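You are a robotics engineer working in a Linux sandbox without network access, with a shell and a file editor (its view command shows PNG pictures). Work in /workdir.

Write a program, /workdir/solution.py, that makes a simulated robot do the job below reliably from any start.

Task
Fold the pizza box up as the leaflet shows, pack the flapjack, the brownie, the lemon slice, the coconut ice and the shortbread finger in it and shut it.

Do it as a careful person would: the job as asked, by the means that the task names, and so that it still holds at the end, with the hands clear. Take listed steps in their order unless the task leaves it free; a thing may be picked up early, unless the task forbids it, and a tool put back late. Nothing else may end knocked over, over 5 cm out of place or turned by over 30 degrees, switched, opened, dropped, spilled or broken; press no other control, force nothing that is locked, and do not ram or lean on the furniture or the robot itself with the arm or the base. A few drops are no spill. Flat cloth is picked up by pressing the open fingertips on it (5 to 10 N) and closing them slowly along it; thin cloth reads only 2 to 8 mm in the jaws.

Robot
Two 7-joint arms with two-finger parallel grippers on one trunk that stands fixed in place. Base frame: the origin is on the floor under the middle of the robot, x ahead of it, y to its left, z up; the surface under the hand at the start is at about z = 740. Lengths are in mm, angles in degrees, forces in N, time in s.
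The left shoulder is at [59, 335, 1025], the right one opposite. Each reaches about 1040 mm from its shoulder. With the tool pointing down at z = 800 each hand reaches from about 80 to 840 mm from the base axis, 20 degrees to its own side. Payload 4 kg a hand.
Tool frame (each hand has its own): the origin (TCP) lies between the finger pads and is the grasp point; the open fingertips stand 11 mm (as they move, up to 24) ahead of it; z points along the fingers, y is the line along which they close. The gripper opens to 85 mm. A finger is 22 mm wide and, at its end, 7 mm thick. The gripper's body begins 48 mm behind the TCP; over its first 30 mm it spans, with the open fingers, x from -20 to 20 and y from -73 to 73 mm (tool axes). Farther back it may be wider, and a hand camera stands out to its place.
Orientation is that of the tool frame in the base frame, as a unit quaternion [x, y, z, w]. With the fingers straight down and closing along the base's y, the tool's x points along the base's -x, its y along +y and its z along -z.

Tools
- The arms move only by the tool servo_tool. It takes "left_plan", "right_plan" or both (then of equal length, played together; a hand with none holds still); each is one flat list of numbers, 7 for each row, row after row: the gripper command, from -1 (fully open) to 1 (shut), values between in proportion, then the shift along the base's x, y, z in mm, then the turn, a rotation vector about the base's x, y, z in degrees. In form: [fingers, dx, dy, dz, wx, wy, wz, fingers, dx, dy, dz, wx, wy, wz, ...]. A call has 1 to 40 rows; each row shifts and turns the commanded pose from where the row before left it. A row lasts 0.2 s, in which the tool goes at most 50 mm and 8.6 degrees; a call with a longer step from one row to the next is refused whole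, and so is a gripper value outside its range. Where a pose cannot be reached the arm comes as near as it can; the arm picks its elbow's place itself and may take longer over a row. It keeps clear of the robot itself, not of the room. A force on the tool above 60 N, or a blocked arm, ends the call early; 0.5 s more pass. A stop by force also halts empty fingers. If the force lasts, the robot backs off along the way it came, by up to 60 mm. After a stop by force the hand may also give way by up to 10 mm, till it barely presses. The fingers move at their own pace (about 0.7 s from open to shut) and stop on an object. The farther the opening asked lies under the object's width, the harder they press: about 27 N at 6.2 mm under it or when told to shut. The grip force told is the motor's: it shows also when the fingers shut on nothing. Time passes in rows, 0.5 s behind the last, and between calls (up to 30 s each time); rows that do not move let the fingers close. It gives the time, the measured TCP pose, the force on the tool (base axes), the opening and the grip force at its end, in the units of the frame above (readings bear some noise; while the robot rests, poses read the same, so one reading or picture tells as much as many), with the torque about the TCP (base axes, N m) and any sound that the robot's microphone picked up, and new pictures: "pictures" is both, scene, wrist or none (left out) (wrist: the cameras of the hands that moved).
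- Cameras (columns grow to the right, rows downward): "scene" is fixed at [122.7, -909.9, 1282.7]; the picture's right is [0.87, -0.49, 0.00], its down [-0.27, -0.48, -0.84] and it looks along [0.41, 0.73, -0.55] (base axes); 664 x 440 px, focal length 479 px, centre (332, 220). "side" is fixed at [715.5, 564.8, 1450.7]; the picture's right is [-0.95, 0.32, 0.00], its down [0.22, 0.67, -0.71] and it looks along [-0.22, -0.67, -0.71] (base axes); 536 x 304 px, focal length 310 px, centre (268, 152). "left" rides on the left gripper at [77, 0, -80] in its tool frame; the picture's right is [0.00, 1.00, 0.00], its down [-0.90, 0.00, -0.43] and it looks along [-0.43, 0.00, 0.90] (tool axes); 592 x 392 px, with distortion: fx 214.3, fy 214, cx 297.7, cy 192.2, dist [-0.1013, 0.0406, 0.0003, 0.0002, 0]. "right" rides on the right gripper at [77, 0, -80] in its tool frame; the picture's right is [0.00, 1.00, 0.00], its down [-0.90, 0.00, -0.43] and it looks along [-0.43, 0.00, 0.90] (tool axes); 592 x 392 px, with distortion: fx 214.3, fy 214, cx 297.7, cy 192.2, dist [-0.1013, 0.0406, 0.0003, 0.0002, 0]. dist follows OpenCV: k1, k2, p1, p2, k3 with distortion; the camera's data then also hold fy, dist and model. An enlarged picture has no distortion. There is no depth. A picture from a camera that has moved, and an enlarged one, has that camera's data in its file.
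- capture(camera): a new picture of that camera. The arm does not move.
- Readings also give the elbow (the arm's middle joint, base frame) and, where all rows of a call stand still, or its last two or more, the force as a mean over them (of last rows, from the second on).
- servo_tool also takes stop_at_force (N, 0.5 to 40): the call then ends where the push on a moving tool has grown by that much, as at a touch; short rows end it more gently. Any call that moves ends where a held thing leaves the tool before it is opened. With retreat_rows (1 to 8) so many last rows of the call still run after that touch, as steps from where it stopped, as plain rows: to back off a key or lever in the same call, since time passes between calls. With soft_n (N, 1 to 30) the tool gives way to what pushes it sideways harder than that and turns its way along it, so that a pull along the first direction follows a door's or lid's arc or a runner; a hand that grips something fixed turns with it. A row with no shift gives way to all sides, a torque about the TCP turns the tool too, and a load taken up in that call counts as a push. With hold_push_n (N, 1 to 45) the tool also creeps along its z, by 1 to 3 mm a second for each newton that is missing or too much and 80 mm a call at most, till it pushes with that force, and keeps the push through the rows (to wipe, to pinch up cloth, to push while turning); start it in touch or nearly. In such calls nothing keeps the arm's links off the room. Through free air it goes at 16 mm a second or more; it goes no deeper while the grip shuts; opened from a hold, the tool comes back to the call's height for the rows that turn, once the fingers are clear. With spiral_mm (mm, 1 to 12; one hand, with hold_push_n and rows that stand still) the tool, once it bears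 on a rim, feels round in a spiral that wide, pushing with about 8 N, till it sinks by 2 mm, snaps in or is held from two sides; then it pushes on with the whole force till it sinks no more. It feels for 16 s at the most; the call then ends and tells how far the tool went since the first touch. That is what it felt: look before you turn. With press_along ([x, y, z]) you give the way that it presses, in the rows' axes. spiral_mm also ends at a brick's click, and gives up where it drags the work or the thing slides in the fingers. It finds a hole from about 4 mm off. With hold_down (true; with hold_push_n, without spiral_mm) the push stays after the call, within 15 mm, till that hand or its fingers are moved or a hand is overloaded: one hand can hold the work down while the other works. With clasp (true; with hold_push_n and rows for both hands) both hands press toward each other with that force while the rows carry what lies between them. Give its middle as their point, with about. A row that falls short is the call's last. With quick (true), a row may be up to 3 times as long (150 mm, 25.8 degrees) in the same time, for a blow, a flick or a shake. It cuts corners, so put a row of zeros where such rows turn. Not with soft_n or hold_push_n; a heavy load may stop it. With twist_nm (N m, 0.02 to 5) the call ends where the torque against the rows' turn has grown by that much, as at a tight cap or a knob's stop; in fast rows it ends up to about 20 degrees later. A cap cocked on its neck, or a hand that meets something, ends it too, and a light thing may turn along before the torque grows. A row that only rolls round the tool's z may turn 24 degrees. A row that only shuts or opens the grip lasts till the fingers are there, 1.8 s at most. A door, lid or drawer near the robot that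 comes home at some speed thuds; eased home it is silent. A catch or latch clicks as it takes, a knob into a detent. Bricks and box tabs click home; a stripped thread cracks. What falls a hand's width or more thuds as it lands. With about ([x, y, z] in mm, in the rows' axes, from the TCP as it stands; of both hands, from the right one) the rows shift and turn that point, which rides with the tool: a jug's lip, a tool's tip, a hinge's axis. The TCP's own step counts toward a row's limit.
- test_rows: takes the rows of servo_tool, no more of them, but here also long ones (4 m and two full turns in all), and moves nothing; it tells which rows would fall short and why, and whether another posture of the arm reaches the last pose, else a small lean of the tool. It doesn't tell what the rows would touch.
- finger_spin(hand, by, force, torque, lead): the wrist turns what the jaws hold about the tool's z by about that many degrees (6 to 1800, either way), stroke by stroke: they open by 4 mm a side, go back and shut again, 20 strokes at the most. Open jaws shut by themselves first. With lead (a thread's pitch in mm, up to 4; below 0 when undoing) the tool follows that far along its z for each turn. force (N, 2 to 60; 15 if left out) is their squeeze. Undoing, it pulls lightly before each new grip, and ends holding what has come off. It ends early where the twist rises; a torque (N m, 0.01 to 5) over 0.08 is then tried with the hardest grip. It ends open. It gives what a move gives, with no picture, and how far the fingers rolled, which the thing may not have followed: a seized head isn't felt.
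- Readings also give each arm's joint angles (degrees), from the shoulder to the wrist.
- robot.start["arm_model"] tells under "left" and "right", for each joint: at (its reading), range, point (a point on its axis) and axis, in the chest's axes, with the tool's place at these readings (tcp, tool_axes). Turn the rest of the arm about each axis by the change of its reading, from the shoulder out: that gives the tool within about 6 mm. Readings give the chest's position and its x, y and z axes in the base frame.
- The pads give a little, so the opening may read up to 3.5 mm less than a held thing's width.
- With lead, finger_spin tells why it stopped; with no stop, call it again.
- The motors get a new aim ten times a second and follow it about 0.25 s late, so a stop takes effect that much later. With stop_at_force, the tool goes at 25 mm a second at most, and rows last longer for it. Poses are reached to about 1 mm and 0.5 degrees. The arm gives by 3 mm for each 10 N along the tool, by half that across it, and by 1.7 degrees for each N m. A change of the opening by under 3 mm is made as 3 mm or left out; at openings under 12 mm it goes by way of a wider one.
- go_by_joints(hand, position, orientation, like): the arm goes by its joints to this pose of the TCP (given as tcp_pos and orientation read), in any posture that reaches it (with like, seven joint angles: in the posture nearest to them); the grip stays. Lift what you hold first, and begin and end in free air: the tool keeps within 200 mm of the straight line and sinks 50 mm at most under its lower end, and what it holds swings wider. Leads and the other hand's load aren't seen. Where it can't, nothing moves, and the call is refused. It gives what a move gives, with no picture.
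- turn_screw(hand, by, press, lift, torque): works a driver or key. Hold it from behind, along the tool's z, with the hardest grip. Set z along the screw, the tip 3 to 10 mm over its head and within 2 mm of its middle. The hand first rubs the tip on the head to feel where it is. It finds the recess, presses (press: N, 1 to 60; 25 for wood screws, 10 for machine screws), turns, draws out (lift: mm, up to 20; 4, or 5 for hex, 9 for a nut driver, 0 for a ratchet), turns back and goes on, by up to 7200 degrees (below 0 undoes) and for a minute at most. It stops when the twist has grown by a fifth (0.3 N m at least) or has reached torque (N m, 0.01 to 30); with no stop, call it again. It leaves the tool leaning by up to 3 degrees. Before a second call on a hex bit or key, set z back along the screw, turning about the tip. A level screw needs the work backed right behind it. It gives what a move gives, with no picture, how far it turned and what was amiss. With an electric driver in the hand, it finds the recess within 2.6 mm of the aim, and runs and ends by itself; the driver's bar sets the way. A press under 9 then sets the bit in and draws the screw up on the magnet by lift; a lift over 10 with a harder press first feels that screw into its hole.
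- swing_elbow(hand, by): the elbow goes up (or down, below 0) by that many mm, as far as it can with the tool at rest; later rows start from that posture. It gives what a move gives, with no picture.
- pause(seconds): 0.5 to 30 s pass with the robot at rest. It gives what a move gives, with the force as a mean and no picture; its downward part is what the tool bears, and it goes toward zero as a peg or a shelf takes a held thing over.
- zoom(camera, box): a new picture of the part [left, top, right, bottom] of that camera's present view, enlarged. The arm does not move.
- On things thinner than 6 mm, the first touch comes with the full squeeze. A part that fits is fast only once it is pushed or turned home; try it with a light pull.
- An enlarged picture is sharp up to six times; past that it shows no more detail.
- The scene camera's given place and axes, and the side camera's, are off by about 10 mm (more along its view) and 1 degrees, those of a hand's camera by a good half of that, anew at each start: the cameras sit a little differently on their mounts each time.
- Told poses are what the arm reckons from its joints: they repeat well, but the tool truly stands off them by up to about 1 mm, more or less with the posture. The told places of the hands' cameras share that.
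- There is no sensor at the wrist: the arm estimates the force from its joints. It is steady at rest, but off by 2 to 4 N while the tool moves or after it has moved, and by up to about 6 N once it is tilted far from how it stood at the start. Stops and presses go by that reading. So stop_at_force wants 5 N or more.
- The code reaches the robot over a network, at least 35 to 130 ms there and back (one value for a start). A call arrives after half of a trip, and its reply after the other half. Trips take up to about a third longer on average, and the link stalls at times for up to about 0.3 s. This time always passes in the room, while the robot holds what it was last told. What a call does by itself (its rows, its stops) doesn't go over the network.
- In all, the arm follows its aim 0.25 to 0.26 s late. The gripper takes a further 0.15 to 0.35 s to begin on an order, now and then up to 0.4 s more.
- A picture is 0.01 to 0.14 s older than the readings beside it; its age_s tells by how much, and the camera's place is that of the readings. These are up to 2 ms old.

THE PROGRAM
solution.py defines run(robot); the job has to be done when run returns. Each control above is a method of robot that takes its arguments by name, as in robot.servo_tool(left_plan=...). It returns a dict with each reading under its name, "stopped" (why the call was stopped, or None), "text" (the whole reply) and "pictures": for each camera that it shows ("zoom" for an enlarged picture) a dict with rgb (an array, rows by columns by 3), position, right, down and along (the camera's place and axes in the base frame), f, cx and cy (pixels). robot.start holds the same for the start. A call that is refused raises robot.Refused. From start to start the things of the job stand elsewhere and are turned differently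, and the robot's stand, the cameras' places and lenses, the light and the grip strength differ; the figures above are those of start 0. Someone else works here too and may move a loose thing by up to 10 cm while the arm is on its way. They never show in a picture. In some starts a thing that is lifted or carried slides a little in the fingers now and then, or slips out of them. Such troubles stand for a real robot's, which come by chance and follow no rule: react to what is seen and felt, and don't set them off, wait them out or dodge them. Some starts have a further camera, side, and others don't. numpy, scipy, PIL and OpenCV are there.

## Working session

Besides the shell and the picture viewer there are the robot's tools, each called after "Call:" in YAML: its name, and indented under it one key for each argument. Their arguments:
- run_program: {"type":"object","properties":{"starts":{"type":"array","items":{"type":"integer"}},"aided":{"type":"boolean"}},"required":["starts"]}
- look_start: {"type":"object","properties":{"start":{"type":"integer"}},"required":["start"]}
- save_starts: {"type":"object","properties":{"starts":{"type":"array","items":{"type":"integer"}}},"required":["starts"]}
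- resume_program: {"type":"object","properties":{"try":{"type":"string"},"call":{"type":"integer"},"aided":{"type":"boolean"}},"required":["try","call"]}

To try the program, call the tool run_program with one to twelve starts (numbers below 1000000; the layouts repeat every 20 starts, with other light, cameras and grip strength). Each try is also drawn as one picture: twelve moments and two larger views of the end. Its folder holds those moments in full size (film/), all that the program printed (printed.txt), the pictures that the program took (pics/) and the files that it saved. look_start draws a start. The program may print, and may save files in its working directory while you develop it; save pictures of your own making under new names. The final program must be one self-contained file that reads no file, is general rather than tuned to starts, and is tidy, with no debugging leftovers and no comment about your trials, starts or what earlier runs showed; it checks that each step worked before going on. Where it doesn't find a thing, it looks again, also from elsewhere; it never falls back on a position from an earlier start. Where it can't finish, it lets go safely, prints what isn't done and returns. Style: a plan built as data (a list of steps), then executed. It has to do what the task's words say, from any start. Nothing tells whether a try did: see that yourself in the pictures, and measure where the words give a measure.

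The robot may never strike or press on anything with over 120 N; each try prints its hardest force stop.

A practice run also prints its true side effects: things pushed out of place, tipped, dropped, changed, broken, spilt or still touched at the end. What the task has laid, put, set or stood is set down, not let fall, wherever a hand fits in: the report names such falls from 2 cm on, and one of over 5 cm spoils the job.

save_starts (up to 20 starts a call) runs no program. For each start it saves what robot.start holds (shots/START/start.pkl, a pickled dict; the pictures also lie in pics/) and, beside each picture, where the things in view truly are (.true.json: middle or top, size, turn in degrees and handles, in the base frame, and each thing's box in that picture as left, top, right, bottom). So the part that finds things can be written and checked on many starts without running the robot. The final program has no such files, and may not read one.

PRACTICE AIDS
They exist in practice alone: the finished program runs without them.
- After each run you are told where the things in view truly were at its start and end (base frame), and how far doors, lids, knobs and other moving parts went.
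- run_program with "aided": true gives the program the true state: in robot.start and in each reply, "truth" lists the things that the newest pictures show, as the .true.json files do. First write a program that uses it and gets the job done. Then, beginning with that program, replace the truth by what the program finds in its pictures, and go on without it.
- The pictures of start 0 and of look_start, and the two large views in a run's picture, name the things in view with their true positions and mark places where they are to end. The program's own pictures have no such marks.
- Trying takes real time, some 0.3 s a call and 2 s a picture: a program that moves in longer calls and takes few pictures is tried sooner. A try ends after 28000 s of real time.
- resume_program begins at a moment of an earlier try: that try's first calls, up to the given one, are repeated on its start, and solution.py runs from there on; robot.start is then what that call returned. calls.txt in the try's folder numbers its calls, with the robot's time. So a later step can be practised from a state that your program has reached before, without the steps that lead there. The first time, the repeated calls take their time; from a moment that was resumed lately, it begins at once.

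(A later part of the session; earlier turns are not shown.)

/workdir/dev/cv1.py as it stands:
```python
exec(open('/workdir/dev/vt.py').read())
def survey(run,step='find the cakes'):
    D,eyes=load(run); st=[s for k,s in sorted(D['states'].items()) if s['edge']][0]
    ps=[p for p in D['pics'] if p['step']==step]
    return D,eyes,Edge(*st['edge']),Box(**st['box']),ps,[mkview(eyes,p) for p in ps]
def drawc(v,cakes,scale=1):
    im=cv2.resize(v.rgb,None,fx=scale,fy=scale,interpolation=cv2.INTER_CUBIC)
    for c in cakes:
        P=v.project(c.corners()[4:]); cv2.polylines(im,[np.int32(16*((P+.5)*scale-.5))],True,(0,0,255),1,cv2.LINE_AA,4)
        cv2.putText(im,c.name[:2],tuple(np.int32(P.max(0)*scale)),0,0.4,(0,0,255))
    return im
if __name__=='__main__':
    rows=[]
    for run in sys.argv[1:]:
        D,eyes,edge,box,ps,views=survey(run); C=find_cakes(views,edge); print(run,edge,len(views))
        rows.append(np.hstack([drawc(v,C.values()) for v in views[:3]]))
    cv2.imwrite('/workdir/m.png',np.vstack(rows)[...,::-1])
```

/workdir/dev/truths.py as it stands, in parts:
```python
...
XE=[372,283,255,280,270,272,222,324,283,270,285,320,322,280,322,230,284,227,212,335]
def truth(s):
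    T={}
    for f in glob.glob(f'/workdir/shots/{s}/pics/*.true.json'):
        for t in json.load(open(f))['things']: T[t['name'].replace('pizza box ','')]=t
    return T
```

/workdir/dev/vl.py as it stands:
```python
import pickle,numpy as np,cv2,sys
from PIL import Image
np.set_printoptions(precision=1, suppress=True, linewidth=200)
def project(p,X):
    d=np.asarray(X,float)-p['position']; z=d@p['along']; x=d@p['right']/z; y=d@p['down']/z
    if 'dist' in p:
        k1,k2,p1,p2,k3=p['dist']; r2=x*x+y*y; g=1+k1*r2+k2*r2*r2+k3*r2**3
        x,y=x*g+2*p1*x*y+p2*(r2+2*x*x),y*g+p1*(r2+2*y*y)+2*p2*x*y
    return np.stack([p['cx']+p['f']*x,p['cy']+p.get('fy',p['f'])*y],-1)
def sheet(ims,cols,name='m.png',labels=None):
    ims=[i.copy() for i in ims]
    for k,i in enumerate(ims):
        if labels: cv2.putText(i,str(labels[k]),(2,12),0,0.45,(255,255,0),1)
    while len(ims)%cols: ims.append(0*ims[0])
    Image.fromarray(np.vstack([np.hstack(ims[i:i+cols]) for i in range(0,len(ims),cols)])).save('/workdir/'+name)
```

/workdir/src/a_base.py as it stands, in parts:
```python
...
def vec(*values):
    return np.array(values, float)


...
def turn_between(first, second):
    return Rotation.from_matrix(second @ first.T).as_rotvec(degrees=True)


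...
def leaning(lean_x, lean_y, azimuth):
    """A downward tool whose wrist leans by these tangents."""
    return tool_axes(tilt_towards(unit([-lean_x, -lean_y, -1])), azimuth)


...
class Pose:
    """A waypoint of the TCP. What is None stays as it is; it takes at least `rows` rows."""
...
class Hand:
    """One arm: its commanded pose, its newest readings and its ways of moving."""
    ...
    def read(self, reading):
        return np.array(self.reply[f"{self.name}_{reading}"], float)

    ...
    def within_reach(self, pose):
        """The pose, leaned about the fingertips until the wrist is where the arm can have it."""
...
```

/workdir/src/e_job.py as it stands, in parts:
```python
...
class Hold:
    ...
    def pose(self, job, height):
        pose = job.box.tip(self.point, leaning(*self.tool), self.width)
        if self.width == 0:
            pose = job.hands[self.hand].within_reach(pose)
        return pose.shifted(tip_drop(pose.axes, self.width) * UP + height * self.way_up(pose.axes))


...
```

```bash
cd /workdir; cat dev/vt.py dev/truths.py dev/res.py; ls runs | tail -30; python dev/cv1.py 067_start6 067_start8 067_start9 067_start5
```

```text
"""offline vision bench"""
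import sys,pickle,time; sys.path.insert(0,'/workdir/dev')
from vl import sheet
exec(''.join(open(f'/workdir/src/{n}.py').read() for n in ('a_base','b_box','c_sight')))
np.set_printoptions(precision=1, suppress=True, linewidth=200)
SH={'right side':'RS','left side':'LS','right front ear':'RF','left front ear':'LF','right back ear':'RB','left back ear':'LB','front wall':'FW','wall top':'WT','inner wall':'IW','back wall':'BW','lid':'LID','right lid wing':'RW','left lid wing':'LW','lid flap':'FL','base':'B'}
def tpose(T):
    t=T['pizza box']; yaw=t['yaw']
    ys=[np.degrees(np.arctan2(*(np.array(v['axis'])[1::-1])))+o for k,o in(('back wall',0),('front wall',180),('right side',90),('left side',-90)) if (v:=T.get(k))]
    yaw+=np.mean([0]+[(y-yaw+180)%360-180 for y in ys]); c=vec(*t['centre'])+spin(yaw)@vec(0,-96.5*(1-cos(t['tilt'])),0)
    return c[0],c[1],yaw%360,t['tilt']
def tbox(T):
    b=Box(*tpose(T)[:3])
    for k in SH:
        if k in T: b.angles[k]=T[k]['now']
    tilt=tpose(T)[3]
    if b.angles['back wall']>5: b.angles['base']=tilt; b.angles['back wall']-=tilt
    return b
class H:
    def __init__(s,n): s.name=n
def draw(view,box,scale=2,card=False):
    im=np.clip(np.exp(np.dstack([view.colour[...,2]+view.eye.table[2]+0*view.card]*3)),0,255).astype(np.uint8)
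    if card: im=np.dstack([127+127*np.maximum(view.card,0),127+127*view.table,127+127*(view.card<0)*(-view.card-view.table)]).astype(np.uint8)
    elif hasattr(view,'rgb'): im=view.rgb
    im=cv2.resize(im,None,fx=scale,fy=scale,interpolation=cv2.INTER_CUBIC)
    if box:
        S=box.solids(); b,n=view.outline(S)
        for p in view.project(b@np.concatenate(S)): cv2.circle(im,tuple(int(16*((q+0.5)*scale-0.5)) for q in p),12,(0,0,255),-1,shift=4)
    return im
def mkview(eyes,p):
    v=View(eyes[p['cam']],p['pic']); v.rgb=cv2.undistort(p['pic']['rgb'],v.lens,np.array(p['pic']['dist'])); return v
def load(run):
    D=pickle.load(open(f'/workdir/runs/{run}/data.pkl','rb'))
    for p in D['pics']:
        if p['pic']['rgb'].ndim<3: p['pic']['rgb']=cv2.imdecode(p['pic']['rgb'],1)
    eyes={n:Eye(None,H(n)) for n in ('left','right')}
    if D.get('states'):
        for n,(m,t) in D['states'][max(D['states'])]['eyes'].items(): eyes[n].mount,eyes[n].table=m,t
    return D,eyes
import json,glob,numpy as np
XE=[372,283,255,280,270,272,222,324,283,270,285,320,322,280,322,230,284,227,212,335]
def truth(s):
    T={}
    for f in glob.glob(f'/workdir/shots/{s}/pics/*.true.json'):
        for t in json.load(open(f))['things']: T[t['name'].replace('pizza box ','')]=t
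    return T


def restore(robot):
    S=pickle.load(open(f'/workdir/runs/{RUN}/data.pkl','rb'))['states']; K=max(k for k in S if k<=N0); st=S[K]
    job=Job(robot); job.box=Box(**st['box']); job.edge=Edge(*st['edge']); job.cakes={k:Cake(**c) for k,c in st['cakes'].items()}
    job.hold=globals()[st['hold']] if st['hold'] else None
    for h in job.hands.values():
        job.eyes[h].mount,job.eyes[h].table=st['eyes'][h.name]; h.holding=st['hands'][h.name][3]
        if K==N0: h.place,h.axes,h.width,h.holding=st['hands'][h.name]
    robot.job=job
    return job,st['step']
def _run(robot):
    job,name=restore(robot)
    if 'experiment' in globals(): return experiment(job)
    names=[s.name for s in PLAN]
    for step in PLAN[names.index(name):]:
        try: perform(job,step)
        except (Failed,robot.Refused) as t: print('Could not',step.name,t); job.withdraw(); return
        if step.name==globals().get('STOP'): return
046_start0
047_start0
048_start0
049_start0
050_start0
051_start0
052_start0
053_start0
054_start0
055_start0
056_start0
057_start18
058_start18
059_start18
060_start1
060_start2
060_start3
060_start4
061_start1
062_start1
063_start1
064_start1
065_start1
066_start1
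067_start10
067_start5
067_start6
067_start7
067_start8
067_start9
067_start6 Edge(x=np.float64(218.26965494500956), slope=np.float64(-0.010781249999999985)) 3
067_start8 Edge(x=np.float64(271.0279746602795), slope=np.float64(-0.0032812499999999877)) 3
067_start9 Edge(x=np.float64(269.76572150829276), slope=np.float64(-0.010781249999999985)) 3
067_start5 Edge(x=np.float64(272.84603325688096), slope=np.float64(0.003281250000000031)) 3
```

View /workdir/m.png

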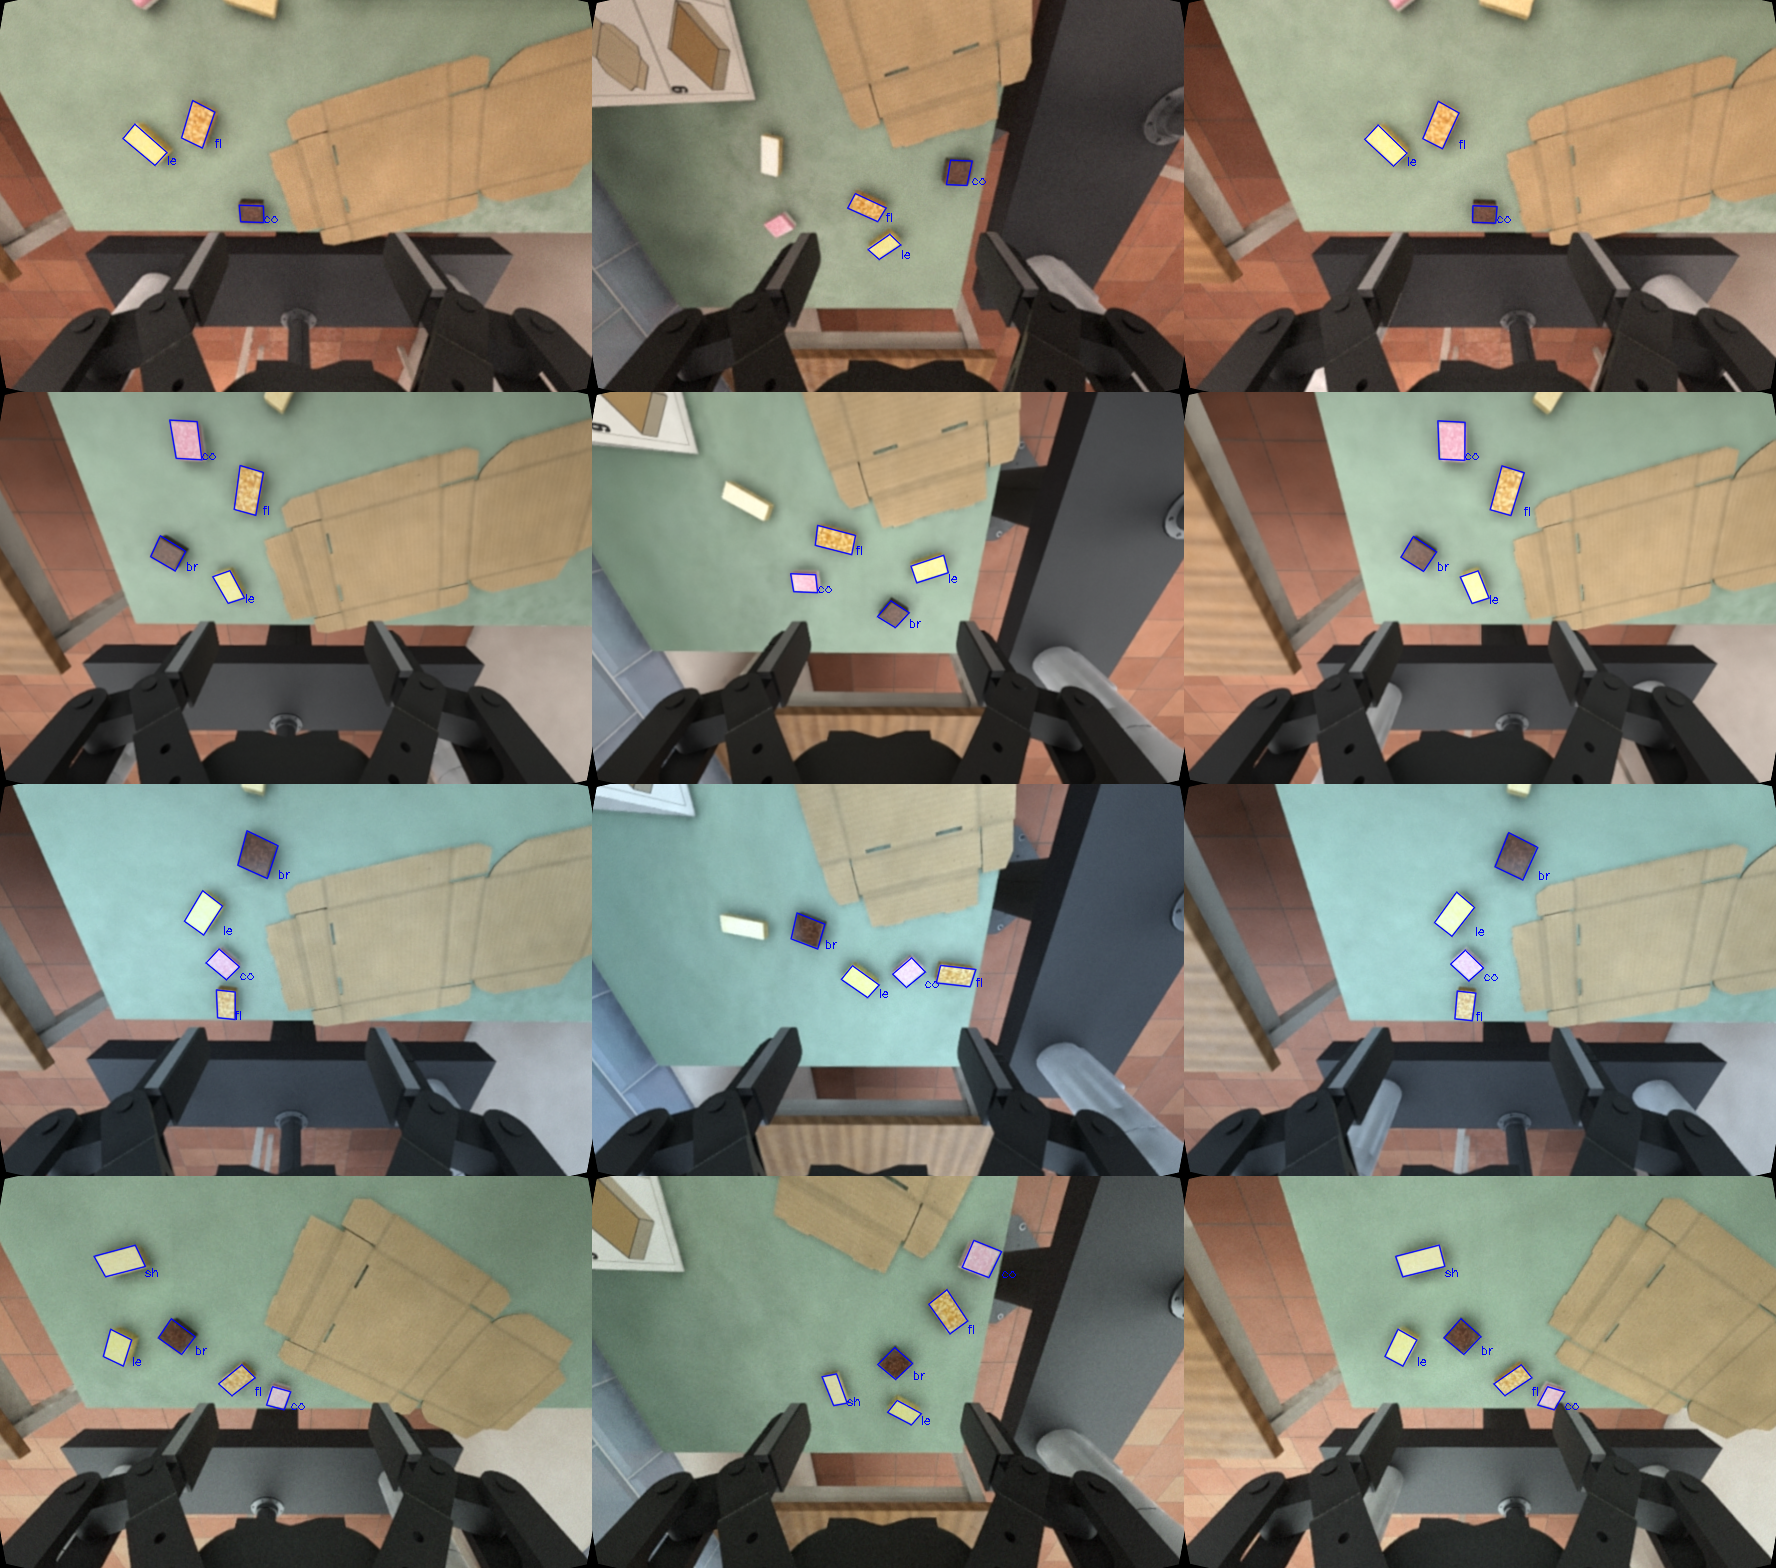

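```bash
cd /workdir; cat > /tmp/t.py <<'E'
exec(open('/workdir/dev/truths.py').read())
import glob
for s in range(20):
    T=truth(s); b=T['pizza box']
    C=[(n[:2],t['centre']) for n,t in T.items() if n in("flapjack","brownie","lemon slice","coconut ice","shortbread finger")]
    print(s,XE[s],'box',[round(v) for v in b['centre'][:2]],round(b['yaw']),' '.join(f"{n} {c[0]-XE[s]:.0f},{c[1]:.0f}" for n,c in C))
E
python /tmp/t.py
```

```text
0 372 box [543, -259] 143 fl 277,249 br 116,184 le 135,18 co 258,157 sh 304,99
1 283 box [454, -235] 165 fl 140,115 br 226,140 le 307,168 co 336,32 sh 94,26
2 255 box [432, -161] 163 fl 60,26 br 237,114 le 317,176 co 338,68 sh 120,211
3 280 box [534, -236] 166 fl 153,209 br 136,49 le 368,91 co 73,-31 sh 257,83
4 270 box [472, -356] -167 fl 174,73 br 137,-17 le 338,-7 co 106,164 sh 62,-23
5 272 box [439, -239] 154 fl 76,31 br 158,122 le 140,227 co 39,-44 sh 273,178
6 222 box [360, -161] -163 fl 212,159 br 54,90 le 181,247 co 383,200 sh 368,64
7 324 box [446, -195] 170 fl 73,68 br 143,136 le 290,44 co 214,210 sh 293,190
8 283 box [421, -182] -164 fl 244,49 br 145,193 le 85,97 co 307,126 sh 377,-10
9 270 box [421, -173] -168 fl 50,118 br 295,41 le 217,129 co 132,112 sh 400,35
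10 285 box [458, -170] 153 fl 108,170 br 265,292 le 189,190 co 333,43 sh 329,189
11 320 box [489, -180] 148 fl 80,201 br 112,289 le 262,66 co 171,73 sh 215,316
12 322 box [480, -235] 178 fl 335,53 br 131,40 le 244,110 co 64,58 sh 216,38
13 280 box [435, -145] 177 fl 360,50 br 213,167 le 371,176 co 54,249 sh 207,270
14 322 box [538, -176] 156 fl 220,126 br 78,29 le 338,71 co 74,157 sh 324,167
15 230 box [373, -193] 172 fl 280,217 br 123,148 le 247,137 co 65,220 sh 184,230
16 284 box [427, -295] -176 fl 341,-96 br 191,204 le 306,62 co 174,42 sh 67,108
17 227 box [396, -184] -179 fl 67,90 br 332,270 le 264,137 co 325,31 sh 90,230
18 212 box [403, -225] 178 fl 130,68 br 298,254 le 168,163 co 96,254 sh 272,134
19 335 box [501, -216] 144 fl 308,120 br 151,177 le 300,43 co 44,22 sh 40,132
```

```bash
cd /workdir; cat dev/sub.py; cat > /tmp/cov.py <<'E'
exec(open('/workdir/dev/vt.py').read())
class R: pass
def hand():
    h=Hand.__new__(Hand); h.name='left'; return h
def vis(pose,P):
    A=pose.axes; pos=pose.place+A@vec(77,0,-80); ax=A@np.column_stack([(0,1,0),(-.9,0,-.43),(-.43,0,.9)])
    L=(P-pos)@ax; px=L[...,:2]/L[...,2:]*214+(297,192); m=42*214/L[...,2]
    return (px[...,0]>m)&(px[...,0]<592-m)&(px[...,1]>m)&(px[...,1]<232-m*0.6), np.linalg.norm(L,axis=-1)
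views=eval(sys.argv[1])
for ex in (220,370):
    G=np.moveaxis(np.mgrid[20:441:30,350:-311:-30,755:756][...,0],0,-1)+vec(ex,0,0)
    N=0
    for inset,y,z,az in views:
        p=Pose(vec(ex+inset,y,z),leaning(0,0,az),85); q=hand().within_reach(p); v,d=vis(q,G); N=N+v
        print(np.linalg.norm(turn_between(p.axes,q.axes)).round(),end=' ')
    print()
    for r,row in zip(G[::-1,0,0]-ex,N[::-1]): print(f'{r:4.0f}',' '.join(map(str,row)))
print('    ',G[0,:,1])
E
python /tmp/cov.py "[(130,40,1040,360),(310,100,1040,360),(220,-20,1040,270),(220,200,1040,270)]"
```

```text
def sub(p,*pairs):
    p='/workdir/src/'+p; s=open(p).read()
    for a,b in pairs:
        assert s.count(a)==1,(p,a,s.count(a)); s=s.replace(a,b)
    open(p,'w').write(s)
def between(p,a,b,new):
    p='/workdir/src/'+p; s=open(p).read(); i=s.index(a); j=s.index(b,i) if b else len(s)
    open(p,'w').write(s[:i]+new+s[j:])
0.0 0.0 0.0 0.0 
 440 2 2 2 2 2 2 2 2 3 3 3 2 2 2 2 2 2 2 1 1 1 0 0
 410 2 2 2 2 2 2 2 2 3 3 3 2 2 2 2 2 2 2 1 1 1 1 0
 380 2 2 2 2 2 2 2 2 3 3 3 2 2 2 2 2 2 2 1 1 1 1 1
 350 2 2 2 2 2 2 2 2 3 3 3 2 2 2 2 2 2 2 1 1 1 1 1
 320 2 2 2 2 2 2 2 2 3 3 3 2 2 2 2 2 2 2 1 1 1 1 1
 290 2 2 2 2 2 2 2 2 3 3 3 2 2 2 2 2 2 2 1 1 1 1 1
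 260 3 3 3 3 3 3 3 3 4 4 4 3 3 3 3 3 3 3 2 2 2 2 2
 230 3 3 3 3 3 3 3 3 4 4 4 3 3 3 3 3 3 3 2 2 2 2 2
 200 3 3 3 3 3 3 3 3 4 4 4 3 3 3 3 3 3 3 2 2 2 2 2
 170 3 3 3 3 3 3 3 3 4 4 4 3 3 3 3 3 3 3 2 2 2 2 2
 140 2 2 2 2 2 2 2 2 3 3 3 2 2 2 2 2 2 2 1 1 1 1 1
 110 2 2 2 2 2 2 2 2 3 3 3 2 2 2 2 2 2 2 1 1 1 1 1
  80 2 2 2 2 2 2 2 2 3 3 3 2 2 2 2 2 2 2 1 1 1 1 1
  50 2 2 2 2 2 2 2 2 3 3 3 2 2 2 2 2 2 2 1 1 1 1 1
  20 2 2 2 2 2 2 2 2 3 3 3 2 2 2 2 2 2 2 1 1 1 1 1
0.0 5.0 1.0 0.0 
 440 2 2 2 2 2 2 2 2 3 3 3 2 2 2 2 2 2 2 1 1 1 1 1
 410 2 2 2 2 2 2 2 2 3 3 3 2 2 2 2 2 2 2 1 1 1 1 1
 380 2 2 2 2 2 2 2 2 3 3 3 2 2 2 2 2 2 2 1 1 1 1 1
 350 2 2 2 2 2 2 2 2 3 3 3 2 2 2 2 2 2 2 1 1 1 1 1
 320 2 2 2 2 2 2 2 2 3 3 3 2 2 2 2 2 2 2 1 1 1 1 1
 290 2 2 2 2 2 2 2 2 3 3 3 2 2 2 2 2 2 2 1 1 1 1 1
 260 3 3 3 3 3 3 3 3 4 4 4 3 3 3 3 3 3 3 2 2 2 2 2
 230 3 3 3 3 3 3 3 3 4 4 4 3 3 3 3 3 3 3 2 2 2 2 2
 200 3 3 3 3 3 3 3 3 4 4 4 3 3 3 3 3 3 3 2 2 2 2 2
 170 2 2 2 2 2 2 2 2 3 3 3 2 2 2 2 2 2 2 1 1 1 1 1
 140 2 2 2 2 2 2 2 2 3 3 3 2 2 2 2 2 2 2 1 1 1 1 1
 110 2 2 2 2 2 2 2 2 3 3 3 2 2 2 2 2 2 2 1 1 1 1 1
  80 2 2 2 2 2 2 2 2 3 3 3 2 2 2 2 2 2 2 1 1 1 1 1
  50 2 2 2 2 2 2 2 2 3 3 3 2 2 2 2 2 2 2 1 1 1 1 1
  20 2 2 2 2 2 2 2 2 3 3 3 2 2 2 2 2 2 2 1 1 1 1 1
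     [ 350.  320.  290.  260.  230.  200.  170.  140.  110.   80.   50.   20.  -10.  -40.  -70. -100. -130. -160. -190. -220. -250. -280. -310.]
```

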